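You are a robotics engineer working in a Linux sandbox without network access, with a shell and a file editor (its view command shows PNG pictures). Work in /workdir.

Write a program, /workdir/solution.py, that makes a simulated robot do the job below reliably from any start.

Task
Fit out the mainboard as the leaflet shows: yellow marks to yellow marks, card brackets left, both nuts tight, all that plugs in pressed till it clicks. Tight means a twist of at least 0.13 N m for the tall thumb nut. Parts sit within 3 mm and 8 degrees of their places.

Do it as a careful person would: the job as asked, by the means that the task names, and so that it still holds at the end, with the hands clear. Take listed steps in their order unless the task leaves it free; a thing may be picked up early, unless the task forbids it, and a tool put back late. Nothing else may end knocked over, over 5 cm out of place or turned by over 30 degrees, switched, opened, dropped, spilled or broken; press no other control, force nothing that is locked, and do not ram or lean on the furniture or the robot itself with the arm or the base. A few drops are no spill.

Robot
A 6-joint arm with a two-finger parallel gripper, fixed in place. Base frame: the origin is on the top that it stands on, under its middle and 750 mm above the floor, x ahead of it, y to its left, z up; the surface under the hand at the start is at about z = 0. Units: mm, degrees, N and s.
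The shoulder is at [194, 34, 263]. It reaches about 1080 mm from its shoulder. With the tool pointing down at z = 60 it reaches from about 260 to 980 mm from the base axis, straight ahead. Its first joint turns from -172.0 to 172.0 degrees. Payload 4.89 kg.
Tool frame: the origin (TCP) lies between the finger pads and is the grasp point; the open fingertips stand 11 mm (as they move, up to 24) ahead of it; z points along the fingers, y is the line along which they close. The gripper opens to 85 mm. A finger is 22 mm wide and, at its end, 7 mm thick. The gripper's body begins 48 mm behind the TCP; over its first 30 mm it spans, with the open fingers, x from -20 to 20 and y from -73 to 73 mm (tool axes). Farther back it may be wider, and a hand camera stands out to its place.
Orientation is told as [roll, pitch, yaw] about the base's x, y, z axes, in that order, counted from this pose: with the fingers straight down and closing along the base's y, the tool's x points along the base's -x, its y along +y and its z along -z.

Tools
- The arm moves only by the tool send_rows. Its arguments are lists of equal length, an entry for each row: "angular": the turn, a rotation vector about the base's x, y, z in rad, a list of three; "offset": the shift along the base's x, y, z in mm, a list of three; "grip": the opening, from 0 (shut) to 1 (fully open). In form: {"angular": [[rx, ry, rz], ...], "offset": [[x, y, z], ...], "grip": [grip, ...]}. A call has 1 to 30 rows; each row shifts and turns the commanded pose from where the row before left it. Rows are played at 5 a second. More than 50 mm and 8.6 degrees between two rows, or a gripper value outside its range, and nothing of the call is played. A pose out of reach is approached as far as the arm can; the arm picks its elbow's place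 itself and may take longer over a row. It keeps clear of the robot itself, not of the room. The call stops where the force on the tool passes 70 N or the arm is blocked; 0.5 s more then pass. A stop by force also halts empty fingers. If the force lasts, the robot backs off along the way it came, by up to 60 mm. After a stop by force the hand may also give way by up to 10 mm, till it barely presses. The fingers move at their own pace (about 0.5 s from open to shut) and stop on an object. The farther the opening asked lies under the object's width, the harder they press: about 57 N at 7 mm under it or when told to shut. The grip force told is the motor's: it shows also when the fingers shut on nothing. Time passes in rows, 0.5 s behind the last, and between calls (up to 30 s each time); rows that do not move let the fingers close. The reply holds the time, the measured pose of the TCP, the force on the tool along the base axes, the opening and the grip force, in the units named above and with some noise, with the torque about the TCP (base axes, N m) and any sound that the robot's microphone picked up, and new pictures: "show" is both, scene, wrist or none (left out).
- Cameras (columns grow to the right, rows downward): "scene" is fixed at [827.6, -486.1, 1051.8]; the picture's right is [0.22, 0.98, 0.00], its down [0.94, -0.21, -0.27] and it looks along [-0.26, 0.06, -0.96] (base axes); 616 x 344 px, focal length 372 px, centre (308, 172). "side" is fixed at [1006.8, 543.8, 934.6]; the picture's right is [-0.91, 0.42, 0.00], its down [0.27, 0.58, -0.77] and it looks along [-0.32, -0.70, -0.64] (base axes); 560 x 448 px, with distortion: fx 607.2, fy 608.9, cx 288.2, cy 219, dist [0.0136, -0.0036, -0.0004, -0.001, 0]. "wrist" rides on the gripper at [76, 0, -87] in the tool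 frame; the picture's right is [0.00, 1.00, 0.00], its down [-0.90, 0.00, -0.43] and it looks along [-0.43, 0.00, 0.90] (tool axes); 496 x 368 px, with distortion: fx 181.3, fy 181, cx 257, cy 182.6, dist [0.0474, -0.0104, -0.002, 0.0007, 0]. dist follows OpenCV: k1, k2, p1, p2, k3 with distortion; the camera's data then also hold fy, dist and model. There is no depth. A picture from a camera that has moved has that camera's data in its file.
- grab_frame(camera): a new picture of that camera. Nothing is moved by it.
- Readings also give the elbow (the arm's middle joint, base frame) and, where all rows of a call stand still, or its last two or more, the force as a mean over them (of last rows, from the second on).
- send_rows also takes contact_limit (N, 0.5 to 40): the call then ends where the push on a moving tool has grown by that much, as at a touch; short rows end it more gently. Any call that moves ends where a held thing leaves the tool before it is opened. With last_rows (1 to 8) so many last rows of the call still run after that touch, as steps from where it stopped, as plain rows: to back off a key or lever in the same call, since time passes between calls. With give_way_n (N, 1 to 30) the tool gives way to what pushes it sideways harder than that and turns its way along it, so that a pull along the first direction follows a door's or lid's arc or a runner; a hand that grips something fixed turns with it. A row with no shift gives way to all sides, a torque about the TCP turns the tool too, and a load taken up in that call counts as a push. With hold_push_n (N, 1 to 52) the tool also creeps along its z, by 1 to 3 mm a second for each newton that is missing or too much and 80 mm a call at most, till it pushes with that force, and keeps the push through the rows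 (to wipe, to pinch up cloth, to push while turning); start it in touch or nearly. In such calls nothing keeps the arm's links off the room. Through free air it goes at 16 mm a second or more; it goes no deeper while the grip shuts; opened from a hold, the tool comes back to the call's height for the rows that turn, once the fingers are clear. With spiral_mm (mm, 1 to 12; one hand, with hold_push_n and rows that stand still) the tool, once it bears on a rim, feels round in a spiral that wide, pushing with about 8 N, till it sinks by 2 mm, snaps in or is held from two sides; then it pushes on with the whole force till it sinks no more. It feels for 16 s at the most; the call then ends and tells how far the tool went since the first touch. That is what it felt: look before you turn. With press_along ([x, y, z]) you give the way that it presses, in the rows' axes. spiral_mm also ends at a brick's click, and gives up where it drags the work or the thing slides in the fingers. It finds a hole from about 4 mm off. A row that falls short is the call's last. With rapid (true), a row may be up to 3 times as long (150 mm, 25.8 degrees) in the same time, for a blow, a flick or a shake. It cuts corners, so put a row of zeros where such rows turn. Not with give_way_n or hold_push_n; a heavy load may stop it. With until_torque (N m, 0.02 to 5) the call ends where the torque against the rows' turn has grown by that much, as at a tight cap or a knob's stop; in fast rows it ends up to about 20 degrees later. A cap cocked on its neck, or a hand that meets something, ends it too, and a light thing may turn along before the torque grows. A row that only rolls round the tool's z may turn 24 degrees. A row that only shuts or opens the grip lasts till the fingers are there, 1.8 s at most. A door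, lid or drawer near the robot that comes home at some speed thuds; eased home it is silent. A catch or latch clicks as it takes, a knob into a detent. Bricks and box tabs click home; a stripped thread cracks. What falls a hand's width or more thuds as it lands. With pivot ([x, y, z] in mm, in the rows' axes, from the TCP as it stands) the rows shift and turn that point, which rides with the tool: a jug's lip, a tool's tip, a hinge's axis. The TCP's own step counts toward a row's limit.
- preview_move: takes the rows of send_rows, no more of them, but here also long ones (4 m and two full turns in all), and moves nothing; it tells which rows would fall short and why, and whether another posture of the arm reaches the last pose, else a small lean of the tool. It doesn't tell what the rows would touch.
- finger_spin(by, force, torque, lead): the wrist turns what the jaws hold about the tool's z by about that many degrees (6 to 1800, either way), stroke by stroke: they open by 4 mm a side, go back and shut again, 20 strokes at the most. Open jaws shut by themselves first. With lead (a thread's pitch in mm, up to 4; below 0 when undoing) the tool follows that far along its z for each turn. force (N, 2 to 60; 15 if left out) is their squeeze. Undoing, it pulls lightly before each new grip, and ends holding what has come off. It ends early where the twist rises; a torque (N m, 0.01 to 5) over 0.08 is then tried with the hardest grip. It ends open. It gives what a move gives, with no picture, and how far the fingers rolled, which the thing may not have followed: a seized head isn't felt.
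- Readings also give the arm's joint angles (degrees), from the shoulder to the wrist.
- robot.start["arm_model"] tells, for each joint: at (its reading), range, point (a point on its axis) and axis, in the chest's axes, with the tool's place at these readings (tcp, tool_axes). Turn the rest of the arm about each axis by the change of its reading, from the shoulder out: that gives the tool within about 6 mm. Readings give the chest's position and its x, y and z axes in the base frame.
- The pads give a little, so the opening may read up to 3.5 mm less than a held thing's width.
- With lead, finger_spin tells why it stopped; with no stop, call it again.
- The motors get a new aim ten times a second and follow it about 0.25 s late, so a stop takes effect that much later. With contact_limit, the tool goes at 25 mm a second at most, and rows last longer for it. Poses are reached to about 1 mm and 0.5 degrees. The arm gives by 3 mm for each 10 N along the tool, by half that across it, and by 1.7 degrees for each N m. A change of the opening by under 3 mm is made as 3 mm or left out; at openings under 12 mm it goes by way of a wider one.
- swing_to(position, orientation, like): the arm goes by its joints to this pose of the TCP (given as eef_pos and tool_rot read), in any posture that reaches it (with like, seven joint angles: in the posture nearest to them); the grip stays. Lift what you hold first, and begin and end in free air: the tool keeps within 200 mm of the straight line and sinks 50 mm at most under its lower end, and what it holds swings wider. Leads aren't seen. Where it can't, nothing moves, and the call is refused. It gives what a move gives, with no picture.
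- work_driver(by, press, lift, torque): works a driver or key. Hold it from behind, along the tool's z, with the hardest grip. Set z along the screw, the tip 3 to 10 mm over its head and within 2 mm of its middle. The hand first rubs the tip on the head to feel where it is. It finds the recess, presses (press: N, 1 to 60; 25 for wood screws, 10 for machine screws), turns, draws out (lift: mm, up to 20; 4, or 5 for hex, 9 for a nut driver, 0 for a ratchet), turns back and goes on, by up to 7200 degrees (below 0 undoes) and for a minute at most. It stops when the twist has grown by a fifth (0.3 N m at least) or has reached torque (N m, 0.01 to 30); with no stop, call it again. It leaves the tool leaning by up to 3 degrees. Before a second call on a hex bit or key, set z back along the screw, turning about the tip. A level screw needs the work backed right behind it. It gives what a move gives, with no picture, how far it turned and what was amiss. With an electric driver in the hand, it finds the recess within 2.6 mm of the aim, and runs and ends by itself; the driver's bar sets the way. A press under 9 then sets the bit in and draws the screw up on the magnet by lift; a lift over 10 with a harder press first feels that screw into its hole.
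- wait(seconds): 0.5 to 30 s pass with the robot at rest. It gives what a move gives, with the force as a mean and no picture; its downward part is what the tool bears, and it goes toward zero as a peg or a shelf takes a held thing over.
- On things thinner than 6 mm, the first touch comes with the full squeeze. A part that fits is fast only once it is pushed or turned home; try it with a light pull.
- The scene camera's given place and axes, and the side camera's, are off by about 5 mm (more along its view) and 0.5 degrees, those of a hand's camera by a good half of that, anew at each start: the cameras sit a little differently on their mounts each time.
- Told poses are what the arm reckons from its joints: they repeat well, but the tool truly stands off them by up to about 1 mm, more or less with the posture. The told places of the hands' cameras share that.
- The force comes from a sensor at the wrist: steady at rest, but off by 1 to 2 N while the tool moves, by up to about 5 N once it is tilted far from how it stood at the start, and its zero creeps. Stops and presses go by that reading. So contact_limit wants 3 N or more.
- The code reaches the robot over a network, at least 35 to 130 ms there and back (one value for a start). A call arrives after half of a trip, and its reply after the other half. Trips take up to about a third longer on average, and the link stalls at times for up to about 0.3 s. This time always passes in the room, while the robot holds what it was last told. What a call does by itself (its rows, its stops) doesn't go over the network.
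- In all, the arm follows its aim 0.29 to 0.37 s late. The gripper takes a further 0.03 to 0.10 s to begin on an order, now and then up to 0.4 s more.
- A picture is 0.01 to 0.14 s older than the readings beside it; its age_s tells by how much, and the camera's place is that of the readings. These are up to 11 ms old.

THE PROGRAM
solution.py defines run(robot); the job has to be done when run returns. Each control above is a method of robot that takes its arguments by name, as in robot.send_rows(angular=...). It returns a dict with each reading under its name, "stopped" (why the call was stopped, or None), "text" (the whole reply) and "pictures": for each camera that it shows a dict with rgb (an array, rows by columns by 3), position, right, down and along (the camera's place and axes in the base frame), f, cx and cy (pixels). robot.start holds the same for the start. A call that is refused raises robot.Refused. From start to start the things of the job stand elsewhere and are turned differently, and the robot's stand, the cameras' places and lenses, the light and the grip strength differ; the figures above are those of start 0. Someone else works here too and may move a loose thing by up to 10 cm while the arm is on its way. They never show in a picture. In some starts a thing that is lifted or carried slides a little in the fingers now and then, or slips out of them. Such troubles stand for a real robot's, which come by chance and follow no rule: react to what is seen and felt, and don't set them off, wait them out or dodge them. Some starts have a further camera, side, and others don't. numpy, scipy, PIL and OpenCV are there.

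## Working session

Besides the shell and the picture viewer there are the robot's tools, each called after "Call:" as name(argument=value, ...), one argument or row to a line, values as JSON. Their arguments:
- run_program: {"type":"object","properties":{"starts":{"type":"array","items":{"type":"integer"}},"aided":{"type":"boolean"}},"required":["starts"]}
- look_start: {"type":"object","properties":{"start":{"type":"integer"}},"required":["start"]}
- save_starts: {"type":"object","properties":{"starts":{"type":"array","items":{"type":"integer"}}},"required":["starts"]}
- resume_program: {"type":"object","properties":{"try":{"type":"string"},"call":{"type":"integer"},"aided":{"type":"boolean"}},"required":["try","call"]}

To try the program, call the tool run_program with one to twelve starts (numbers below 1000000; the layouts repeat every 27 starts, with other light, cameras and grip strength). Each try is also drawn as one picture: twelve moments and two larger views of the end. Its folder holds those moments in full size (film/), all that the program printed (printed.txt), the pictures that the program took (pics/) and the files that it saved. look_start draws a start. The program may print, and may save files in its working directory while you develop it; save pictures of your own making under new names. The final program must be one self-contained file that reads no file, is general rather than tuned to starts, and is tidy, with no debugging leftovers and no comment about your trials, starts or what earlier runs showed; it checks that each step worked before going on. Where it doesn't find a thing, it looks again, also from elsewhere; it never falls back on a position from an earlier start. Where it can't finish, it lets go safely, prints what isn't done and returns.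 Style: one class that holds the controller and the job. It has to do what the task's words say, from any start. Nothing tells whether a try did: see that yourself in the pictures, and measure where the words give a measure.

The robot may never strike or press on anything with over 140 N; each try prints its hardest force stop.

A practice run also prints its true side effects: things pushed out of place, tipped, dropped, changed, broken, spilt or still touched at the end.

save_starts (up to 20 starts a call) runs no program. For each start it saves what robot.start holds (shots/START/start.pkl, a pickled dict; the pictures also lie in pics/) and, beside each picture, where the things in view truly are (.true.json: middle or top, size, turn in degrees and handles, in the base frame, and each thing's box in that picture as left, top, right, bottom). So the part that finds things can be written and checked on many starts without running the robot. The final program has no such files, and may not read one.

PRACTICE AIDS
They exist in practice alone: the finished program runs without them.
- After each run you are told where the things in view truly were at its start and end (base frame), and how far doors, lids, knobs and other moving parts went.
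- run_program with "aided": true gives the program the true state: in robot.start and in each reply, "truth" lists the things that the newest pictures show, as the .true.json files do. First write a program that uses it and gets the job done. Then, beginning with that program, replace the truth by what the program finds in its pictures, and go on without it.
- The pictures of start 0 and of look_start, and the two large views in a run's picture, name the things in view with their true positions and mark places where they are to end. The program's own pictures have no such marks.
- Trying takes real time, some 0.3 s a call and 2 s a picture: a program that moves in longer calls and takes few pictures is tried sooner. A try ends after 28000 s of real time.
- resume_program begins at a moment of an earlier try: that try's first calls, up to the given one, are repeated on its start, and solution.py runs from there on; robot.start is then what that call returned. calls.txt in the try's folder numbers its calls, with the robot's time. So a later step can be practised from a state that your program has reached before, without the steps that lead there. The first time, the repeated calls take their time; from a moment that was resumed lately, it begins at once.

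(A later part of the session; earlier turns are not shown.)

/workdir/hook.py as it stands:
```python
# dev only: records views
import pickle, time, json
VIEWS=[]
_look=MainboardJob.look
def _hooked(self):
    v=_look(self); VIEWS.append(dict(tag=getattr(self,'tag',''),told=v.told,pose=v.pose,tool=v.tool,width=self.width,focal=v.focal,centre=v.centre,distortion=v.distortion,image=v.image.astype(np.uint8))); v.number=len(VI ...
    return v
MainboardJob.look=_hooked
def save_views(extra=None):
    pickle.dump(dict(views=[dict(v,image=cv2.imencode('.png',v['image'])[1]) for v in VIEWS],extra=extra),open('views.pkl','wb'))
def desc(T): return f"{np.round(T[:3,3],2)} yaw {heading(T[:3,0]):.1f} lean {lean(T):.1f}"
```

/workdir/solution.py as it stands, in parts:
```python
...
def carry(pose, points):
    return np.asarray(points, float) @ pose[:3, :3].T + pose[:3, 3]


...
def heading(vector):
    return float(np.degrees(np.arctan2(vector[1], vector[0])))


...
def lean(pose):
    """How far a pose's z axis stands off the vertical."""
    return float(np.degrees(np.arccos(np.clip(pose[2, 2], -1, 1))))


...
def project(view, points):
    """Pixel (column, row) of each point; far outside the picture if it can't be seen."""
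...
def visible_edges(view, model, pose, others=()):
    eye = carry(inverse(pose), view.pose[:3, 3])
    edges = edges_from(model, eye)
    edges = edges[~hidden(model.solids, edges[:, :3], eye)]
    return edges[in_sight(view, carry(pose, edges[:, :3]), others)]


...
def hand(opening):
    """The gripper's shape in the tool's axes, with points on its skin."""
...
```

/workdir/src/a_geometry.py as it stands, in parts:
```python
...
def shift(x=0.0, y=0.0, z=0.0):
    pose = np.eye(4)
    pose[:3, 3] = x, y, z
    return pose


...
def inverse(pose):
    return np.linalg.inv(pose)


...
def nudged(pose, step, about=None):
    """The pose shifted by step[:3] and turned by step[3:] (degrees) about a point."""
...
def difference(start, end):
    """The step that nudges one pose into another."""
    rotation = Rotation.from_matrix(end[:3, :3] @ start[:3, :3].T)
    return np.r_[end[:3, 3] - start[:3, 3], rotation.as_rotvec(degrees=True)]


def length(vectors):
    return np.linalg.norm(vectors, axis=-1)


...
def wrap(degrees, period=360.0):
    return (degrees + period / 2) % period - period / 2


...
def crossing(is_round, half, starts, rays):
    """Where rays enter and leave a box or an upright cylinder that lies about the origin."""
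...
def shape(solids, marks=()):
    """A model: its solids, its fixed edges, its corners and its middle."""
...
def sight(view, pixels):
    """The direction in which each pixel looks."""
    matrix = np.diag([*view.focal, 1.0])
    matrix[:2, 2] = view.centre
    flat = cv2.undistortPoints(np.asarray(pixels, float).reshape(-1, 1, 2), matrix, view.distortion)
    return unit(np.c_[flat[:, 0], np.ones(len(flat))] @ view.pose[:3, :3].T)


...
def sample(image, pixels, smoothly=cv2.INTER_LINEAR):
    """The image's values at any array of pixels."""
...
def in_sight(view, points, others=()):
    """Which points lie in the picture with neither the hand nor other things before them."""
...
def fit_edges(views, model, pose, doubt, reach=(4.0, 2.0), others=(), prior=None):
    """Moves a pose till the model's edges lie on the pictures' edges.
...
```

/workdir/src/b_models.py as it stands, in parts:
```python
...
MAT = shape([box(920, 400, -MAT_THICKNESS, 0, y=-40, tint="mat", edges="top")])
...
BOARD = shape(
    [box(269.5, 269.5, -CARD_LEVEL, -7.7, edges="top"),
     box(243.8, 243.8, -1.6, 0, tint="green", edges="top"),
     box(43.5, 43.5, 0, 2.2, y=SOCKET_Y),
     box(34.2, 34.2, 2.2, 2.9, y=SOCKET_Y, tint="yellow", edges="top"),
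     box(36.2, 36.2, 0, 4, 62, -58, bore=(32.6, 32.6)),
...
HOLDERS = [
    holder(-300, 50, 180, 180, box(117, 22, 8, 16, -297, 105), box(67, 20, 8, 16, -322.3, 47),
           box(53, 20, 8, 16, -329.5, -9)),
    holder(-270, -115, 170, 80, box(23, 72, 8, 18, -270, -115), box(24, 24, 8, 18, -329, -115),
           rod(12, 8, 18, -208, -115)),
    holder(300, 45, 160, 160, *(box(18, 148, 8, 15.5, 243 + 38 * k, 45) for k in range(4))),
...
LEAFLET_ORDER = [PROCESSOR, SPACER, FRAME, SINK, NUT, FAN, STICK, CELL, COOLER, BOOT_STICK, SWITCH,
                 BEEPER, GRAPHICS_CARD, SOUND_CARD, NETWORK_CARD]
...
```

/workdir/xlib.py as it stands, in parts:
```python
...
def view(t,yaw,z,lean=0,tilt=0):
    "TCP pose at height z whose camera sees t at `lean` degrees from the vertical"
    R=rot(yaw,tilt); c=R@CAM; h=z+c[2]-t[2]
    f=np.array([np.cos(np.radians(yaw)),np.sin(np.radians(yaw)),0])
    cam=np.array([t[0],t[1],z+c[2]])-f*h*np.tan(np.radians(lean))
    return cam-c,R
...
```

Call:
run_program(
  starts=[0,5,12,13,17,20,25,31,34,14],
  aided=true,
)

```text
start 0: the program ran to its end; ended at 75 s after 42 calls; force stops 0; side effects: none; picture: runs/009_start0/film.png
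truly, at the start (base frame, mm): mainboard middle [497.0, -402.0, 28.0], turned 90.0 degrees; processor middle [610.0, -732.0, 26.0], turned 180.0 degrees; socket frame middle [611.0, -673.0, 27.0], turned 90.0 degrees; heat sink middle [701.0, -481.0, 22.0], turned -161.0 degrees; spacer middle [584.0, -240.0, 13.0], turned -38.0 degrees; spacer middle [723.0, -226.0, 13.0], turned -156.0 degrees; memory stick middle [454.0, -159.0, 32.0], turned 90.0 degrees; memory stick middle [454.0, -121.0, 32.0], turned 90.0 degrees; memory stick middle [454.0, -83.0, 32.0], turned 90.0 degrees; memory stick middle [455.0, -45.0, 32.0], turned 90.0 degrees; graphics card middle [395.0, -702.0, 52.0], turned 90.0 degrees; sound card middle [451.0, -715.0, 52.0], turned 90.0 degrees; network card middle [506.0, -735.0, 52.0], turned 90.0 degrees; beeper middle [435.0, 14.0, 14.0], turned 97.0 degrees; power switch middle [514.0, 26.0, 13.0], turned -70.0 degrees; boot stick middle [589.0, -87.0, 36.0], turned 90.0 degrees
truly, at the end (base frame, mm): mainboard middle [497.0, -402.0, 28.0], turned 90.0 degrees; processor middle [610.0, -732.0, 26.0], turned 180.0 degrees; socket frame middle [611.0, -673.0, 27.0], turned 90.0 degrees; heat sink middle [701.0, -481.0, 22.0], turned -161.0 degrees; spacer middle [584.0, -240.0, 13.0], turned -38.0 degrees; spacer middle [723.0, -226.0, 13.0], turned -156.0 degrees; memory stick middle [454.0, -159.0, 32.0], turned 90.0 degrees; memory stick middle [454.0, -121.0, 32.0], turned 90.0 degrees; memory stick middle [454.0, -83.0, 32.0], turned 90.0 degrees; memory stick middle [455.0, -45.0, 32.0], turned 90.0 degrees; graphics card middle [395.0, -702.0, 52.0], turned 90.0 degrees; sound card middle [451.0, -715.0, 52.0], turned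 90.0 degrees; network card middle [506.0, -735.0, 52.0], turned 90.0 degrees; beeper middle [435.0, 14.0, 14.0], turned 97.0 degrees; power switch middle [514.0, 26.0, 13.0], turned -70.0 degrees; boot stick middle [589.0, -87.0, 36.0], turned 90.0 degrees
[[675.0, -711.0, 155.0], [566.0, -732.0, 170.0], [416.0, -730.0, 169.0]]

start 5: the program ran to its end; ended at 71 s after 42 calls; force stops 0; side effects: none; picture: runs/009_start5/film.png
truly, at the start (base frame, mm): mainboard middle [546.0, -400.0, 28.0], turned 90.0 degrees; processor middle [661.0, -729.0, 26.0], turned -180.0 degrees; socket frame middle [661.0, -670.0, 27.0], turned 90.0 degrees; heat sink middle [731.0, -490.0, 22.0], turned -180.0 degrees; spacer middle [740.0, -197.0, 21.0], turned 63.0 degrees; spacer middle [639.0, -237.0, 13.0], turned 84.0 degrees; memory stick middle [501.0, -157.0, 32.0], turned 90.0 degrees; memory stick middle [501.0, -119.0, 32.0], turned 90.0 degrees; memory stick middle [501.0, -81.0, 32.0], turned 90.0 degrees; memory stick middle [501.0, -43.0, 32.0], turned 90.0 degrees; graphics card middle [446.0, -701.0, 52.0], turned 90.0 degrees; sound card middle [502.0, -713.0, 52.0], turned 90.0 degrees; network card middle [557.0, -733.0, 52.0], turned 90.0 degrees; beeper middle [781.0, -72.0, 13.0], turned 53.0 degrees; power switch middle [703.0, 32.0, 13.0], turned 108.0 degrees; boot stick middle [636.0, -85.0, 36.0], turned 90.0 degrees
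truly, at the end (base frame, mm): mainboard middle [546.0, -400.0, 28.0], turned 90.0 degrees; processor middle [661.0, -729.0, 26.0], turned -180.0 degrees; socket frame middle [661.0, -670.0, 27.0], turned 90.0 degrees; heat sink middle [731.0, -490.0, 22.0], turned -180.0 degrees; spacer middle [740.0, -197.0, 21.0], turned 63.0 degrees; spacer middle [639.0, -237.0, 13.0], turned 84.0 degrees; memory stick middle [501.0, -157.0, 32.0], turned 90.0 degrees; memory stick middle [501.0, -119.0, 32.0], turned 90.0 degrees; memory stick middle [501.0, -81.0, 32.0], turned 90.0 degrees; memory stick middle [501.0, -43.0, 32.0], turned 90.0 degrees; graphics card middle [446.0, -701.0, 52.0], turned 90.0 degrees; sound card middle [502.0, -713.0, 52.0], turned 90.0 degrees; network card middle [557.0, -733.0, 52.0], turned 90.0 degrees; beeper middle [781.0, -72.0, 13.0], turned 53.0 degrees; power switch middle [703.0, 32.0, 13.0], turned 108.0 degrees; boot stick middle [636.0, -85.0, 36.0], turned 90.0 degrees
[[706.0, -731.0, 231.0], [612.0, -709.0, 170.0], [467.0, -730.0, 170.0]]

start 12: the program ran to its end; ended at 74 s after 42 calls; force stops 0; side effects: none; picture: runs/009_start12/film.png
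truly, at the start (base frame, mm): mainboard middle [486.0, -411.0, 28.0], turned -92.0 degrees; processor middle [611.0, -779.0, 26.0], turned -180.0 degrees; socket frame middle [611.0, -720.0, 27.0], turned 90.0 degrees; heat sink middle [681.0, -540.0, 22.0], turned -180.0 degrees; spacer middle [693.0, -293.0, 21.0], turned 71.0 degrees; spacer middle [733.0, -444.0, 13.0], turned 66.0 degrees; memory stick middle [451.0, -207.0, 32.0], turned 90.0 degrees; memory stick middle [451.0, -169.0, 32.0], turned 90.0 degrees; memory stick middle [451.0, -131.0, 32.0], turned 90.0 degrees; memory stick middle [451.0, -93.0, 32.0], turned 90.0 degrees; graphics card middle [396.0, -751.0, 52.0], turned 90.0 degrees; sound card middle [452.0, -763.0, 52.0], turned 90.0 degrees; network card middle [507.0, -783.0, 52.0], turned 90.0 degrees; beeper middle [651.0, -105.0, 13.0], turned 58.0 degrees; power switch middle [631.0, -62.0, 13.0], turned 86.0 degrees; boot stick middle [586.0, -135.0, 36.0], turned 90.0 degrees
truly, at the end (base frame, mm): mainboard middle [486.0, -411.0, 28.0], turned -92.0 degrees; processor middle [611.0, -779.0, 26.0], turned -180.0 degrees; socket frame middle [611.0, -720.0, 27.0], turned 90.0 degrees; heat sink middle [681.0, -540.0, 22.0], turned -180.0 degrees; spacer middle [693.0, -293.0, 21.0], turned 71.0 degrees; spacer middle [733.0, -444.0, 13.0], turned 66.0 degrees; memory stick middle [451.0, -207.0, 32.0], turned 90.0 degrees; memory stick middle [451.0, -169.0, 32.0], turned 90.0 degrees; memory stick middle [451.0, -131.0, 32.0], turned 90.0 degrees; memory stick middle [451.0, -93.0, 32.0], turned 90.0 degrees; graphics card middle [396.0, -751.0, 52.0], turned 90.0 degrees; sound card middle [452.0, -763.0, 52.0], turned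 90.0 degrees; network card middle [507.0, -783.0, 52.0], turned 90.0 degrees; beeper middle [651.0, -105.0, 13.0], turned 58.0 degrees; power switch middle [631.0, -62.0, 13.0], turned 86.0 degrees; boot stick middle [586.0, -135.0, 36.0], turned 90.0 degrees
[[658.0, -770.0, 232.0], [546.0, -744.0, 170.0], [417.0, -780.0, 170.0]]

start 13: the program ran to its end; ended at 66 s after 42 calls; force stops 0; side effects: none; picture: runs/009_start13/film.png
truly, at the start (base frame, mm): mainboard middle [546.0, -400.0, 28.0], turned 90.0 degrees; processor middle [661.0, -729.0, 26.0], turned 180.0 degrees; socket frame middle [661.0, -670.0, 27.0], turned 90.0 degrees; heat sink middle [731.0, -490.0, 22.0], turned 180.0 degrees; spacer middle [588.0, -223.0, 13.0], turned -87.0 degrees; spacer middle [547.0, -205.0, 13.0], turned -65.0 degrees; memory stick middle [501.0, -157.0, 32.0], turned 90.0 degrees; memory stick middle [501.0, -119.0, 32.0], turned 90.0 degrees; memory stick middle [501.0, -81.0, 32.0], turned 90.0 degrees; memory stick middle [501.0, -43.0, 32.0], turned 90.0 degrees; graphics card middle [446.0, -701.0, 52.0], turned 90.0 degrees; sound card middle [502.0, -713.0, 52.0], turned 90.0 degrees; network card middle [557.0, -733.0, 52.0], turned 90.0 degrees; beeper middle [635.0, -36.0, 14.0], turned -103.0 degrees; power switch middle [644.0, 69.0, 10.0], turned -36.0 degrees; boot stick middle [636.0, -85.0, 36.0], turned 90.0 degrees
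truly, at the end (base frame, mm): mainboard middle [546.0, -400.0, 28.0], turned 90.0 degrees; processor middle [661.0, -729.0, 26.0], turned 180.0 degrees; socket frame middle [661.0, -670.0, 27.0], turned 90.0 degrees; heat sink middle [731.0, -490.0, 22.0], turned 180.0 degrees; spacer middle [588.0, -223.0, 13.0], turned -87.0 degrees; spacer middle [547.0, -205.0, 13.0], turned -65.0 degrees; memory stick middle [501.0, -157.0, 32.0], turned 90.0 degrees; memory stick middle [501.0, -119.0, 32.0], turned 90.0 degrees; memory stick middle [501.0, -81.0, 32.0], turned 90.0 degrees; memory stick middle [501.0, -43.0, 32.0], turned 90.0 degrees; graphics card middle [446.0, -701.0, 52.0], turned 90.0 degrees; sound card middle [502.0, -713.0, 52.0], turned 90.0 degrees; network card middle [557.0, -733.0, 52.0], turned 90.0 degrees; beeper middle [635.0, -36.0, 14.0], turned -103.0 degrees; power switch middle [644.0, 69.0, 10.0], turned -36.0 degrees; boot stick middle [636.0, -85.0, 36.0], turned 90.0 degrees
[[705.0, -730.0, 231.0], [612.0, -710.0, 170.0], [467.0, -730.0, 170.0]]

start 17: the program ran to its end; ended at 75 s after 42 calls; force stops 0; side effects: none; picture: runs/009_start17/film.png
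truly, at the start (base frame, mm): mainboard middle [496.0, -450.0, 28.0], turned 90.0 degrees; processor middle [611.0, -779.0, 26.0], turned 180.0 degrees; socket frame middle [611.0, -720.0, 27.0], turned 90.0 degrees; heat sink middle [707.0, -517.0, 22.0], turned -171.0 degrees; spacer middle [712.0, -266.0, 12.0], turned 92.0 degrees; spacer middle [516.0, -269.0, 13.0], turned 178.0 degrees; memory stick middle [451.0, -207.0, 32.0], turned 90.0 degrees; memory stick middle [451.0, -169.0, 32.0], turned 90.0 degrees; memory stick middle [451.0, -131.0, 32.0], turned 90.0 degrees; memory stick middle [451.0, -93.0, 32.0], turned 90.0 degrees; graphics card middle [396.0, -751.0, 52.0], turned 90.0 degrees; sound card middle [452.0, -763.0, 52.0], turned 90.0 degrees; network card middle [507.0, -783.0, 52.0], turned 90.0 degrees; beeper middle [547.0, -15.0, 13.0], turned 133.0 degrees; power switch middle [652.0, 8.0, 13.0], turned 101.0 degrees; boot stick middle [586.0, -135.0, 36.0], turned 90.0 degrees
truly, at the end (base frame, mm): mainboard middle [496.0, -450.0, 28.0], turned 90.0 degrees; processor middle [611.0, -779.0, 26.0], turned 180.0 degrees; socket frame middle [611.0, -720.0, 27.0], turned 90.0 degrees; heat sink middle [707.0, -517.0, 22.0], turned -171.0 degrees; spacer middle [712.0, -266.0, 12.0], turned 92.0 degrees; spacer middle [516.0, -269.0, 13.0], turned 178.0 degrees; memory stick middle [451.0, -207.0, 32.0], turned 90.0 degrees; memory stick middle [451.0, -169.0, 32.0], turned 90.0 degrees; memory stick middle [451.0, -131.0, 32.0], turned 90.0 degrees; memory stick middle [451.0, -93.0, 32.0], turned 90.0 degrees; graphics card middle [396.0, -751.0, 52.0], turned 90.0 degrees; sound card middle [452.0, -763.0, 52.0], turned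 90.0 degrees; network card middle [507.0, -783.0, 52.0], turned 90.0 degrees; beeper middle [547.0, -15.0, 13.0], turned 133.0 degrees; power switch middle [652.0, 8.0, 13.0], turned 101.0 degrees; boot stick middle [586.0, -135.0, 36.0], turned 90.0 degrees
[[658.0, -770.0, 231.0], [547.0, -745.0, 170.0], [417.0, -779.0, 170.0]]

start 20: the program ran to its end; ended at 75 s after 42 calls; force stops 0; side effects: none; picture: runs/009_start20/film.png
truly, at the start (base frame, mm): mainboard middle [546.0, -400.0, 28.0], turned 90.0 degrees; processor middle [661.0, -729.0, 26.0], turned -180.0 degrees; socket frame middle [661.0, -670.0, 27.0], turned 90.0 degrees; heat sink middle [731.0, -490.0, 22.0], turned -180.0 degrees; spacer middle [460.0, -241.0, 13.0], turned -9.0 degrees; spacer middle [419.0, -213.0, 13.0], turned 176.0 degrees; memory stick middle [501.0, -157.0, 32.0], turned 90.0 degrees; memory stick middle [501.0, -119.0, 32.0], turned 90.0 degrees; memory stick middle [501.0, -81.0, 32.0], turned 90.0 degrees; memory stick middle [501.0, -43.0, 32.0], turned 90.0 degrees; graphics card middle [446.0, -701.0, 52.0], turned 90.0 degrees; sound card middle [502.0, -713.0, 52.0], turned 90.0 degrees; network card middle [557.0, -733.0, 52.0], turned 90.0 degrees; beeper middle [607.0, -64.0, 16.0], turned 170.0 degrees; power switch middle [584.0, 52.0, 13.0], turned 151.0 degrees; boot stick middle [636.0, -85.0, 36.0], turned 90.0 degrees
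truly, at the end (base frame, mm): mainboard middle [546.0, -400.0, 28.0], turned 90.0 degrees; processor middle [661.0, -729.0, 26.0], turned -180.0 degrees; socket frame middle [661.0, -670.0, 27.0], turned 90.0 degrees; heat sink middle [731.0, -490.0, 22.0], turned -180.0 degrees; spacer middle [460.0, -241.0, 13.0], turned -9.0 degrees; spacer middle [419.0, -213.0, 13.0], turned 176.0 degrees; memory stick middle [501.0, -157.0, 32.0], turned 90.0 degrees; memory stick middle [501.0, -119.0, 32.0], turned 90.0 degrees; memory stick middle [501.0, -81.0, 32.0], turned 90.0 degrees; memory stick middle [501.0, -43.0, 32.0], turned 90.0 degrees; graphics card middle [446.0, -701.0, 52.0], turned 90.0 degrees; sound card middle [502.0, -713.0, 52.0], turned 90.0 degrees; network card middle [557.0, -733.0, 52.0], turned 90.0 degrees; beeper middle [607.0, -64.0, 16.0], turned 170.0 degrees; power switch middle [584.0, 52.0, 13.0], turned 151.0 degrees; boot stick middle [636.0, -85.0, 36.0], turned 90.0 degrees
[[705.0, -731.0, 231.0], [612.0, -710.0, 171.0], [467.0, -730.0, 169.0]]

start 25: the program ran to its end; ended at 71 s after 42 calls; force stops 0; side effects: none; picture: runs/009_start25/film.png
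truly, at the start (base frame, mm): mainboard middle [546.0, -400.0, 28.0], turned 90.0 degrees; processor middle [661.0, -729.0, 26.0], turned -180.0 degrees; socket frame middle [661.0, -670.0, 27.0], turned 90.0 degrees; heat sink middle [731.0, -490.0, 22.0], turned -180.0 degrees; spacer middle [580.0, -230.0, 13.0], turned -79.0 degrees; spacer middle [718.0, -234.0, 21.0], turned -27.0 degrees; memory stick middle [501.0, -157.0, 32.0], turned 90.0 degrees; memory stick middle [501.0, -119.0, 32.0], turned 90.0 degrees; memory stick middle [501.0, -81.0, 32.0], turned 90.0 degrees; memory stick middle [501.0, -43.0, 32.0], turned 90.0 degrees; graphics card middle [446.0, -701.0, 52.0], turned 90.0 degrees; sound card middle [502.0, -713.0, 52.0], turned 90.0 degrees; network card middle [557.0, -733.0, 52.0], turned 90.0 degrees; beeper middle [525.0, 78.0, 11.0], turned 106.0 degrees; power switch middle [604.0, -182.0, 14.0], turned 104.0 degrees; boot stick middle [636.0, -85.0, 36.0], turned 90.0 degrees
truly, at the end (base frame, mm): mainboard middle [546.0, -400.0, 28.0], turned 90.0 degrees; processor middle [661.0, -729.0, 26.0], turned -180.0 degrees; socket frame middle [661.0, -670.0, 27.0], turned 90.0 degrees; heat sink middle [731.0, -490.0, 22.0], turned -180.0 degrees; spacer middle [580.0, -230.0, 13.0], turned -79.0 degrees; spacer middle [718.0, -234.0, 21.0], turned -27.0 degrees; memory stick middle [501.0, -157.0, 32.0], turned 90.0 degrees; memory stick middle [501.0, -119.0, 32.0], turned 90.0 degrees; memory stick middle [501.0, -81.0, 32.0], turned 90.0 degrees; memory stick middle [501.0, -43.0, 32.0], turned 90.0 degrees; graphics card middle [446.0, -701.0, 52.0], turned 90.0 degrees; sound card middle [502.0, -713.0, 52.0], turned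 90.0 degrees; network card middle [557.0, -733.0, 52.0], turned 90.0 degrees; beeper middle [525.0, 78.0, 11.0], turned 106.0 degrees; power switch middle [604.0, -182.0, 14.0], turned 104.0 degrees; boot stick middle [636.0, -85.0, 36.0], turned 90.0 degrees
[[705.0, -731.0, 232.0], [611.0, -709.0, 169.0], [468.0, -730.0, 171.0]]

start 31: the program ran to its end; ended at 73 s after 42 calls; force stops 0; side effects: none; picture: runs/009_start31/film.png
truly, at the start (base frame, mm): mainboard middle [596.0, -350.0, 28.0], turned 90.0 degrees; processor middle [711.0, -679.0, 26.0], turned -180.0 degrees; socket frame middle [711.0, -620.0, 27.0], turned 90.0 degrees; heat sink middle [781.0, -440.0, 22.0], turned -180.0 degrees; spacer middle [825.0, -210.0, 13.0], turned -163.0 degrees; spacer middle [639.0, -179.0, 13.0], turned 168.0 degrees; memory stick middle [551.0, -107.0, 32.0], turned 90.0 degrees; memory stick middle [551.0, -69.0, 32.0], turned 90.0 degrees; memory stick middle [551.0, -31.0, 32.0], turned 90.0 degrees; memory stick middle [551.0, 7.0, 32.0], turned 90.0 degrees; graphics card middle [496.0, -651.0, 52.0], turned 90.0 degrees; sound card middle [552.0, -663.0, 52.0], turned 90.0 degrees; network card middle [607.0, -683.0, 52.0], turned 90.0 degrees; beeper middle [727.0, 75.0, 13.0], turned 141.0 degrees; power switch middle [539.0, 125.0, 8.0], turned 48.0 degrees; boot stick middle [686.0, -35.0, 36.0], turned 90.0 degrees
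truly, at the end (base frame, mm): mainboard middle [596.0, -350.0, 28.0], turned 90.0 degrees; processor middle [711.0, -679.0, 26.0], turned -180.0 degrees; socket frame middle [711.0, -620.0, 27.0], turned 90.0 degrees; heat sink middle [781.0, -440.0, 22.0], turned -180.0 degrees; spacer middle [825.0, -210.0, 13.0], turned -163.0 degrees; spacer middle [639.0, -179.0, 13.0], turned 168.0 degrees; memory stick middle [551.0, -107.0, 32.0], turned 90.0 degrees; memory stick middle [551.0, -69.0, 32.0], turned 90.0 degrees; memory stick middle [551.0, -31.0, 32.0], turned 90.0 degrees; memory stick middle [551.0, 7.0, 32.0], turned 90.0 degrees; graphics card middle [496.0, -651.0, 52.0], turned 90.0 degrees; sound card middle [552.0, -663.0, 52.0], turned 90.0 degrees; network card middle [607.0, -683.0, 52.0], turned 90.0 degrees; beeper middle [727.0, 75.0, 13.0], turned 141.0 degrees; power switch middle [539.0, 125.0, 8.0], turned 48.0 degrees; boot stick middle [686.0, -35.0, 36.0], turned 90.0 degrees
[[755.0, -680.0, 231.0], [661.0, -659.0, 171.0], [517.0, -680.0, 169.0]]

start 34: the program ran to its end; ended at 73 s after 42 calls; force stops 0; side effects: none; picture: runs/009_start34/film.png
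truly, at the start (base frame, mm): mainboard middle [596.0, -350.0, 28.0], turned 90.0 degrees; processor middle [711.0, -679.0, 26.0], turned -180.0 degrees; socket frame middle [711.0, -620.0, 27.0], turned 90.0 degrees; heat sink middle [781.0, -440.0, 22.0], turned -180.0 degrees; spacer middle [743.0, -162.0, 13.0], turned -150.0 degrees; spacer middle [505.0, -152.0, 13.0], turned 122.0 degrees; memory stick middle [551.0, -107.0, 32.0], turned 90.0 degrees; memory stick middle [551.0, -69.0, 32.0], turned 90.0 degrees; memory stick middle [551.0, -31.0, 32.0], turned 90.0 degrees; memory stick middle [551.0, 7.0, 32.0], turned 90.0 degrees; graphics card middle [496.0, -651.0, 52.0], turned 90.0 degrees; sound card middle [552.0, -663.0, 52.0], turned 90.0 degrees; network card middle [607.0, -683.0, 52.0], turned 90.0 degrees; beeper middle [733.0, -127.0, 13.0], turned -125.0 degrees; power switch middle [603.0, 116.0, 8.0], turned 178.0 degrees; boot stick middle [686.0, -35.0, 36.0], turned 90.0 degrees
truly, at the end (base frame, mm): mainboard middle [596.0, -350.0, 28.0], turned 90.0 degrees; processor middle [711.0, -679.0, 26.0], turned -180.0 degrees; socket frame middle [711.0, -620.0, 27.0], turned 90.0 degrees; heat sink middle [781.0, -440.0, 22.0], turned -180.0 degrees; spacer middle [743.0, -162.0, 13.0], turned -150.0 degrees; spacer middle [505.0, -152.0, 13.0], turned 122.0 degrees; memory stick middle [551.0, -107.0, 32.0], turned 90.0 degrees; memory stick middle [551.0, -69.0, 32.0], turned 90.0 degrees; memory stick middle [551.0, -31.0, 32.0], turned 90.0 degrees; memory stick middle [551.0, 7.0, 32.0], turned 90.0 degrees; graphics card middle [496.0, -651.0, 52.0], turned 90.0 degrees; sound card middle [552.0, -663.0, 52.0], turned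 90.0 degrees; network card middle [607.0, -683.0, 52.0], turned 90.0 degrees; beeper middle [733.0, -127.0, 13.0], turned -125.0 degrees; power switch middle [603.0, 116.0, 8.0], turned 178.0 degrees; boot stick middle [686.0, -35.0, 36.0], turned 90.0 degrees
[[755.0, -681.0, 231.0], [661.0, -659.0, 170.0], [517.0, -681.0, 170.0]]

start 14: the program ran to its end; ended at 69 s after 42 calls; force stops 0; side effects: none; picture: runs/009_start14/film.png
truly, at the start (base frame, mm): mainboard middle [496.0, -350.0, 28.0], turned 90.0 degrees; processor middle [611.0, -679.0, 26.0], turned -180.0 degrees; socket frame middle [611.0, -620.0, 27.0], turned 90.0 degrees; heat sink middle [681.0, -440.0, 22.0], turned -180.0 degrees; spacer middle [405.0, -185.0, 13.0], turned 49.0 degrees; spacer middle [723.0, -352.0, 13.0], turned -56.0 degrees; memory stick middle [451.0, -107.0, 32.0], turned 90.0 degrees; memory stick middle [451.0, -69.0, 32.0], turned 90.0 degrees; memory stick middle [451.0, -31.0, 32.0], turned 90.0 degrees; memory stick middle [451.0, 7.0, 32.0], turned 90.0 degrees; graphics card middle [396.0, -651.0, 52.0], turned 90.0 degrees; sound card middle [452.0, -663.0, 52.0], turned 90.0 degrees; network card middle [507.0, -683.0, 52.0], turned 90.0 degrees; beeper middle [423.0, 74.0, 13.0], turned 66.0 degrees; power switch middle [610.0, 125.0, 7.0], turned 48.0 degrees; boot stick middle [586.0, -35.0, 36.0], turned 90.0 degrees
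truly, at the end (base frame, mm): mainboard middle [496.0, -350.0, 28.0], turned 90.0 degrees; processor middle [611.0, -679.0, 26.0], turned -180.0 degrees; socket frame middle [611.0, -620.0, 27.0], turned 90.0 degrees; heat sink middle [681.0, -440.0, 22.0], turned -180.0 degrees; spacer middle [405.0, -185.0, 13.0], turned 49.0 degrees; spacer middle [723.0, -352.0, 13.0], turned -56.0 degrees; memory stick middle [451.0, -107.0, 32.0], turned 90.0 degrees; memory stick middle [451.0, -69.0, 32.0], turned 90.0 degrees; memory stick middle [451.0, -31.0, 32.0], turned 90.0 degrees; memory stick middle [451.0, 7.0, 32.0], turned 90.0 degrees; graphics card middle [396.0, -651.0, 52.0], turned 90.0 degrees; sound card middle [452.0, -663.0, 52.0], turned 90.0 degrees; network card middle [507.0, -683.0, 52.0], turned 90.0 degrees; beeper middle [423.0, 74.0, 13.0], turned 66.0 degrees; power switch middle [610.0, 125.0, 7.0], turned 48.0 degrees; boot stick middle [586.0, -35.0, 36.0], turned 90.0 degrees
[[676.0, -639.0, 170.0], [566.0, -680.0, 170.0], [417.0, -680.0, 170.0]]
```

```bash
cd /workdir
cat > dev.py <<'E'
"offline helpers on top of src/"
import glob, pickle, sys, time
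exec(compile(''.join(open(f).read() for f in sorted(glob.glob('/workdir/src/*.py'))),'/workdir/solution.py','exec'))
mkview=make_view
def overlay(view,items,t=None,half=None,size=480,gamma=.8,others=()):
    if t is None: m,T=items[0]; t=carry(T,m.middle); half=half or m.radius*1.15+3
    t=np.array(t,float)
    uv=project(view,t); d=(t-view.pose[:3,3])@view.pose[:3,2]; s=size/(2*half*view.focal[0]/d)
    M=np.array([[s,0,size/2-s*uv[0]],[0,s,size/2-s*uv[1]]])
    im=cv2.warpAffine(view.image,M,(size,size),flags=cv2.INTER_CUBIC); im=(255*(np.clip(im,0,255)/255)**gamma).astype(np.uint8)
    for k,(m,T) in enumerate(items):
        e=visible_edges(view,m,T,others)
        for q in project(view,carry(T,e[:,:3])):
            q=(q-uv)*s+size/2
            if np.abs(q).max()<5000: cv2.circle(im,(int(q[0]*8),int(q[1]*8)),10 if size>300 else 6,[(255,0,255),(255,0,0),(0,255,255)][k%3],-1,cv2.LINE_AA,3)
    return im
def grid(ims,n,name):
    ims=list(ims)
    while len(ims)%n: ims.append(ims[0]*0)
    cv2.imwrite(name,np.vstack([np.hstack(ims[i:i+n]) for i in range(0,len(ims),n)])[...,::-1])
def label(im,t,y=16):
    im=np.ascontiguousarray(im); cv2.putText(im,str(t),(4,y),0,.5,(0,0,0),3); cv2.putText(im,str(t),(4,y),0,.5,(255,255,0),1); return im
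def desc(T): 
    return f"{np.round(T[:3,3],2)} yaw {heading(T[:3,0]):.1f} lean {lean(T):.1f}"
def load(d):
    o=pickle.load(open(f'/workdir/runs/{d}/views.pkl','rb')); V=[]
    for n,v in enumerate(o['views']):
        r=Record(**v); r.image=cv2.imdecode(r.image,1).astype(np.float32); r.blockers=[(hand(round(r.width)),r.tool)]; r.number=n; r.cache={}; V.append(r)
    return V,o['extra']
u8=lambda v:np.clip(v.image,0,255).astype(np.uint8)
SURVEYS=['008_start1','008_start3','008_start10']+[f'009_start{s}' for s in (0,5,12,13,17,20,25,31,34,14)]
E
python - <<'E'
from dev import *
ims=[]
for d in SURVEYS[1:]:
    V,x=load(d); ims.append(label(u8(V[9]),d))
grid(ims,4,'v/a.png')
E
```

```text
(no output)
```

View /workdir/v/a.png

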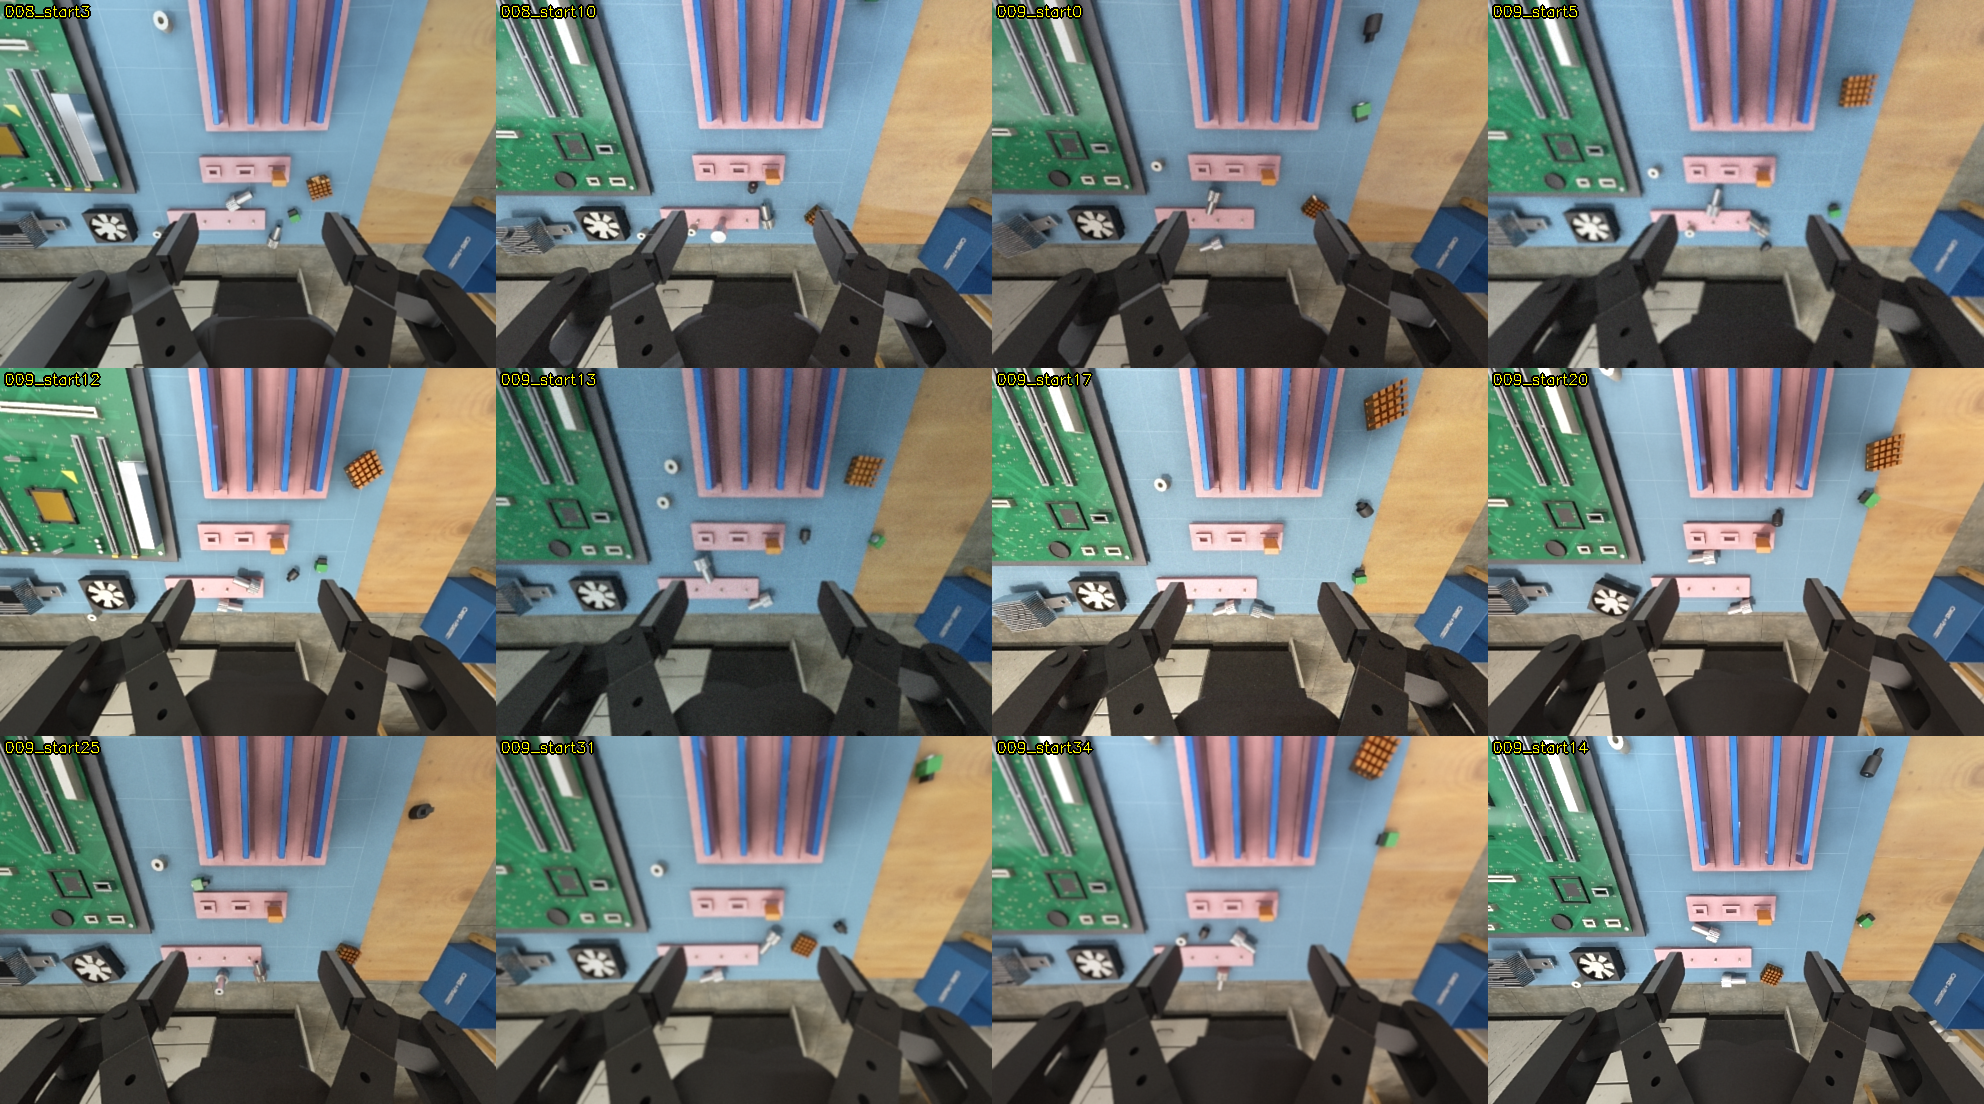

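```bash
cd /workdir && cat > src/c_finding.py <<'E'


# ---------------------------------------------------------------- finding things


def calibrate(views, board):
    """The board's pose and the hand camera's offset from its told place, from views all round.

    The board is taken to lie level, at the height given.
    """
    def moved(values):
        return nudged(board, np.r_[values[:2], 0, 0, 0, values[2]]), nudged(np.eye(4), values[3:])

    def misses(values):
        pose, mount = moved(values)
        return np.concatenate(
            [np.linalg.solve(fit.spread, difference(
                fit.pose @ centring, view.pose @ inverse(view.told @ mount) @ pose @ centring))
             for view, fit in zip(views, fits)] + [values[3:] / 3])

    centring, values = shift(*BOARD.middle), np.zeros(9)
    for reach in ((7, 5, 3), (3, 2), (1.5,)):
        pose, mount = moved(values)
        for view in views:
            view.pose = view.told @ mount
        fits = [fit_edges([view], BOARD, pose, [5, 5, 3, 1, 1, 2], reach) for view in views]
        values = optimize.least_squares(misses, values, diff_step=None, x_scale=1.0).x
    pose, mount = moved(values)
    for view in views:
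        view.pose = view.told @ mount
    return Record(pose=pose, mount=mount, score=min(fit.score for fit in fits))


def paint(view, model, pose, others=()):
    """Points spread over the model as it shows, each one's solid, and -1 for those just around."""
    corners = project(view, carry(pose, model.corners))
    low, high = corners.min(0), corners.max(0)
    if (high - low).max() > 2000:
        return np.zeros((0, 3)), np.zeros(0, int)
    pitch = max(np.sqrt(np.prod(high - low + 2) / (8 * model.radius + 60)), 1.0)
    margin = 3 * pitch
    grid = np.stack(np.meshgrid(*(np.arange(a - margin, b + margin, pitch)
                                  for a, b in zip(low, high))), -1)
    back = inverse(pose)
    eye, rays = carry(back, view.pose[:3, 3]), sight(view, grid) @ pose[:3, :3]
    depth, owner = np.full(len(rays), np.inf), np.full(len(rays), -2)
    for number, solid in enumerate(model.solids):
        starts = np.broadcast_to(eye - solid.middle, rays.shape)
        enter, leave = crossing(solid.round, solid.half, starts, rays)
        if solid.bore is not None:
            free_from, free_to = crossing(solid.round, np.r_[solid.bore, 1e4], starts, rays)
            enter = np.where((free_from < enter) & (enter < free_to), free_to, enter)
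        hit = (enter < leave) & (enter < depth)
        depth[hit], owner[hit] = enter[hit], number
    inside = (owner >= 0).reshape(grid.shape[:2])
    gap = ndimage.distance_transform_edt(~inside).ravel()
    around = (gap * pitch > 1.2) & (gap < 2.9)
    depth[around], owner[around] = length(eye - model.middle), -1
    points = carry(pose, eye + rays[owner > -2] * depth[owner > -2, None])
    seen = in_sight(view, points, others)
    return points[seen], owner[owner > -2][seen]
E
cat > t4.py <<'E'
from dev import *
import collections,colorsys
CAL={}; S=collections.defaultdict(list)
for d in SURVEYS:
    V,x=load(d); t=time.time(); c=calibrate(V[1:5],x['B']); print(d,round(c.score,2),difference(np.eye(4),c.mount).round(2),difference(x['B'],c.pose).round(2)[[0,1,5]],round(time.time()-t,1),end=' ')
    for v in V: v.pose=v.told@c.mount
    H=shape([s for h in HOLDERS for s in h.solids[:1]]); f=fit_edges(V[5:],H,x['M'],[3,3,.01,.01,.01,1],(4,2)); M=f.pose; CAL[d]=(c.mount,c.pose,M)
    items=[(h,M) for h in HOLDERS]+[(BOARD,c.pose)]+[(k.model,M@h) for k in LEAFLET_ORDER for h in k.homes if k not in ()]
    mats=[]
    for v in V[5:]:
        for m,P in items+[(MAT,M)]:
            if length(carry(P,m.middle)[:2]-v.pose[:2,3])>200+m.radius*(m is MAT): continue
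            pts,own=paint(v,m,P,[(a,b) for a,b in items if a is not m]); col=sample(v.image,project(v,pts))
            for n,s in enumerate(m.solids):
                if s.tint and (own==n).sum()>3:
                    S[s.tint].append(col[own==n])
                    if s.tint=='mat': mats.append(np.median(col[own==n],0))
        p=carry(M,[[520,y,-6] for y in range(-200,200,20)]); p=p[in_sight(v,p)]
        if len(p): S['wood'].append(sample(v.image,project(v,p)))
    mats=np.array(mats); print(np.median(mats,0).round(),mats[:,2].min().round(),mats[:,2].max().round())
pickle.dump(CAL,open('cal.pkl','wb'))
for k,c in S.items():
    c=np.vstack(c)[None].astype(np.float32); h=cv2.cvtColor(c/255,cv2.COLOR_RGB2HSV)[0]
    if k in('pink','red'): h[:,0]=wrap(h[:,0])
    print(k,len(h),*[np.percentile(h[:,i],[2,10,50,90,98]).round(2 if i else 0) for i in range(3)])
E
sed -i 's/ if k not in ()//' t4.py; python t4.py
```

```text
008_start1 0.75 [ 1.68 -3.03 -2.13  0.08 -0.25  0.47] [ 0.12  0.52 -0.55] 0.6 
numpy/_core/fromnumeric.py:3860: RuntimeWarning: Mean of empty slice.
  return _methods._mean(a, axis=axis, dtype=dtype,
numpy/_core/_methods.py:144: RuntimeWarning: invalid value encountered in scalar divide
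  ret = ret.dtype.type(ret / rcount)
Traceback (most recent call last):
  File "/workdir/t4.py", line 20, in <module>
    mats=np.array(mats); print(np.median(mats,0).round(),mats[:,2].min().round(),mats[:,2].max().round())
                                                         ~~~~^^^^^
IndexError: too many indices for array: array is 1-dimensional, but 2 were indexed
```

```bash
cd /workdir && python - <<'E'
s=open('src/c_finding.py').read()
s=s.replace('''    low, high = corners.min(0), corners.max(0)
    if (high - low).max() > 2000:
        return np.zeros((0, 3)), np.zeros(0, int)
''','''    size = view.image.shape[1::-1]
    low, high = np.clip(corners.min(0), 0, size), np.clip(corners.max(0), 0, size)
    if corners.min() < -5000:
        low, high = np.zeros(2), np.array(size)
''').replace("optimize.least_squares(misses, values, diff_step=None, x_scale=1.0).x","optimize.least_squares(misses, values).x")
open('src/c_finding.py','w').write(s)
E
python t4.py
```

```text
008_start1 0.75 [ 1.68 -3.03 -2.13  0.08 -0.25  0.47] [ 0.12  0.52 -0.55] 0.6 [129. 162. 184.] 166.0 198.0
008_start3 0.71 [-5.87 -0.4  -3.2  -0.24  2.49 -5.1 ] [-0.06  0.92  5.83] 0.6 [126. 164. 185.] 154.0 202.0
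008_start10 0.7 [ 3.24  1.19 -1.35 -0.02 -1.14  2.11] [ 0.39  0.63 -2.35] 0.6 [135. 173. 196.] 168.0 222.0
009_start0 0.69 [-0.25  0.52 -2.26 -0.25 -1.17  2.57] [ 0.69 -0.67 -3.26] 0.6 [117. 145. 164.] 139.0 190.0
009_start5 0.59 [ 2.06 -0.96  0.46 -0.02 -0.03 -0.55] [-0.68 -0.64  0.31] 0.7 [134. 170. 197.] 180.0 213.0
009_start12 0.71 [-1.54 -0.1  -3.24 -0.01  1.04 -1.87] [0.7  0.15 2.06] 0.6 [141. 177. 194.] 174.0 209.0
009_start13 0.62 [-3.3   0.69  2.06 -0.    2.08 -4.08] [-0.45  0.31  4.19] 0.6 [112. 151. 175.] 147.0 193.0
009_start17 0.69 [-5.7  -0.1   3.88 -0.08  2.33 -4.83] [ 0.15 -0.75  5.26] 0.7 [175. 204. 219.] 191.0 238.0
009_start20 0.68 [-0.52  1.35 -3.17  0.1   2.   -3.85] [-0.21  0.78  4.42] 0.7 [157. 184. 201.] 173.0 224.0
009_start25 0.7 [ 1.85 -1.64  2.7  -0.35  0.52 -0.43] [ 0.87 -0.42  1.07] 0.7 [130. 164. 180.] 169.0 202.0
009_start31 0.57 [ 1.43  1.86  2.47 -0.18 -1.15  3.67] [ 0.34  0.25 -3.78] 0.7 [139. 173. 188.] 176.0 212.0
009_start34 0.59 [-0.73  2.43 -2.59  0.13  2.32 -4.6 ] [0.48 0.95 5.24] 0.7 [151. 180. 200.] 169.0 213.0
009_start14 0.38 [ 2.75  0.76 -4.82  0.37 -0.8   0.73] [ 0.75 -0.44 -0.65] 0.6 [144. 184. 209.] 193.0 237.0
orange 7314 [  1.   7.  28. 353. 359.] [0.08 0.16 0.43 0.65 0.69] [0.48 0.57 0.79 0.98 1.  ]
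mat 140285 [ 28. 198. 202. 207. 347.] [0.04 0.17 0.29 0.36 0.42] [0.37 0.54 0.74 0.87 0.96]
wood 1103 [30. 31. 34. 38. 40.] [0.29 0.32 0.4  0.46 0.49] [0.59 0.67 0.79 0.9  0.96]
pink 87505 [-158. -141.   -6.    3.   13.] [0.06 0.12 0.21 0.32 0.58] [0.37 0.5  0.8  0.99 1.  ]
blue 41518 [ 21. 207. 224. 345. 357.] [0.12 0.2  0.47 0.66 0.71] [0.33 0.39 0.62 0.91 1.  ]
yellow 6760 [  3.  23.  47. 160. 355.] [0.08 0.17 0.38 0.63 0.69] [0.43 0.58 0.83 1.   1.  ]
green 29604 [ 32.  95. 146. 158. 209.] [0.01 0.05 0.26 0.51 0.61] [0.32 0.42 0.59 0.8  0.99]
white 5029 [  9.  34. 134. 204. 247.] [0.   0.01 0.08 0.34 0.55] [0.29 0.37 0.71 0.99 1.  ]
dark 20606 [  1.  13. 186. 352. 358.] [0.01 0.03 0.12 0.28 0.36] [0.16 0.27 0.45 0.86 1.  ]
red 10930 [-144.   -6.    2.    5.   28.] [0.11 0.19 0.49 0.71 0.76] [0.35 0.43 0.64 0.93 1.  ]
teal 4195 [  5. 167. 182. 316. 356.] [0.04 0.09 0.3  0.44 0.52] [0.25 0.29 0.42 0.63 0.89]
```

```bash
cd /workdir && sed -i 's|\[values\[3:\] / 3\])|[values[3:] / (4, 4, 4, 0.3, 0.3, 0.3)])|' src/c_finding.py && sed -i "s|calibrate(V\[1:5\],x\['B'\])|calibrate(V[1:5]+[V[k] for k in (11,12,15,16)],x['B'])|" t4.py && python t4.py
```

```text
008_start1 0.74 [ 1.27 -2.88 -2.14  0.14 -0.02  0.05] [ 0.13  0.52 -0.08] 1.1 [129. 162. 184.] 166.0 198.0
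008_start3 0.68 [-1.66 -0.53 -3.34 -0.18 -0.17  0.23] [ 0.02  0.89 -0.14] 1.0 [126. 164. 187.] 162.0 204.0
008_start10 0.66 [ 2.05  1.17 -1.38  0.02 -0.17 -0.13] [0.4  0.65 0.09] 1.0 [135. 172. 196.] 170.0 222.0
009_start0 0.64 [-2.07  0.65 -2.27 -0.22  0.07 -0.  ] [ 0.75 -0.66 -0.39] 1.1 [116. 144. 164.] 139.0 193.0
009_start5 0.59 [ 1.96 -0.89  0.45  0.   -0.07 -0.28] [-0.65 -0.64  0.05] 1.1 [134. 170. 197.] 180.0 214.0
009_start12 0.72 [-0.35  0.19 -3.19  0.09  0.21 -0.05] [0.74 0.09 0.06] 1.1 [141. 177. 194.] 174.0 208.0
009_start13 0.62 [-0.78  0.53  2.01 -0.01  0.26 -0.32] [-0.44  0.31  0.02] 1.0 [111. 152. 176.] 154.0 194.0
009_start17 0.69 [-2.82 -0.43  3.66 -0.1   0.13 -0.04] [ 0.08 -0.81 -0.  ] 0.9 [175. 207. 222.] 202.0 247.0
009_start20 0.69 [ 2.28  1.46 -3.11  0.13  0.12  0.05] [-0.15  0.79  0.1 ] 1.0 [157. 187. 205.] 184.0 224.0
009_start25 0.7 [ 2.24 -1.39  2.78 -0.27  0.13  0.55] [ 0.93 -0.42  0.01] 1.0 [130. 164. 180.] 167.0 203.0
009_start31 0.58 [-0.78  1.69  2.47 -0.19  0.51  0.24] [0.31 0.28 0.03] 1.0 [138. 173. 190.] 177.0 212.0
009_start34 0.59 [ 2.36  2.8  -2.41  0.25  0.09  0.1 ] [0.58 0.91 0.05] 0.9 [151. 184. 206.] 175.0 214.0
009_start14 0.44 [ 0.53  1.28 -5.56  0.54  0.12  0.07] [ 0.9  -0.74  0.25] 1.1 [144. 184. 209.] 193.0 237.0
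orange 7563 [ 8. 15. 24. 34. 39.] [0.18 0.32 0.53 0.66 0.7 ] [0.48 0.56 0.79 0.99 1.  ]
mat 139108 [149. 199. 203. 206. 214.] [0.08 0.21 0.29 0.35 0.39] [0.42 0.57 0.74 0.87 0.94]
wood 1078 [30. 31. 34. 38. 40.] [0.29 0.32 0.4  0.46 0.48] [0.61 0.68 0.79 0.9  0.95]
pink 92620 [-120.  -22.   -5.    2.    7.] [0.05 0.11 0.19 0.28 0.37] [0.37 0.52 0.82 0.99 1.  ]
blue 43058 [201. 208. 219. 261. 313.] [0.18 0.26 0.54 0.67 0.72] [0.35 0.41 0.65 0.92 1.  ]
yellow 6828 [20. 29. 46. 58. 61.] [0.09 0.2  0.41 0.64 0.69] [0.49 0.62 0.85 1.   1.  ]
green 26396 [ 65. 120. 145. 155. 168.] [0.01 0.1  0.29 0.53 0.62] [0.37 0.45 0.6  0.79 0.98]
white 4621 [  0.  35. 106. 205. 251.] [0.   0.01 0.06 0.28 0.4 ] [0.3  0.38 0.78 1.   1.  ]
dark 21223 [  1.  13. 146. 351. 358.] [0.01 0.03 0.1  0.26 0.35] [0.15 0.27 0.42 0.8  0.99]
red 10801 [-8. -1.  3.  5. 27.] [0.16 0.27 0.62 0.72 0.78] [0.36 0.43 0.64 0.93 1.  ]
teal 4270 [  6. 167. 181. 248. 355.] [0.04 0.1  0.3  0.44 0.53] [0.25 0.28 0.41 0.55 0.7 ]
```

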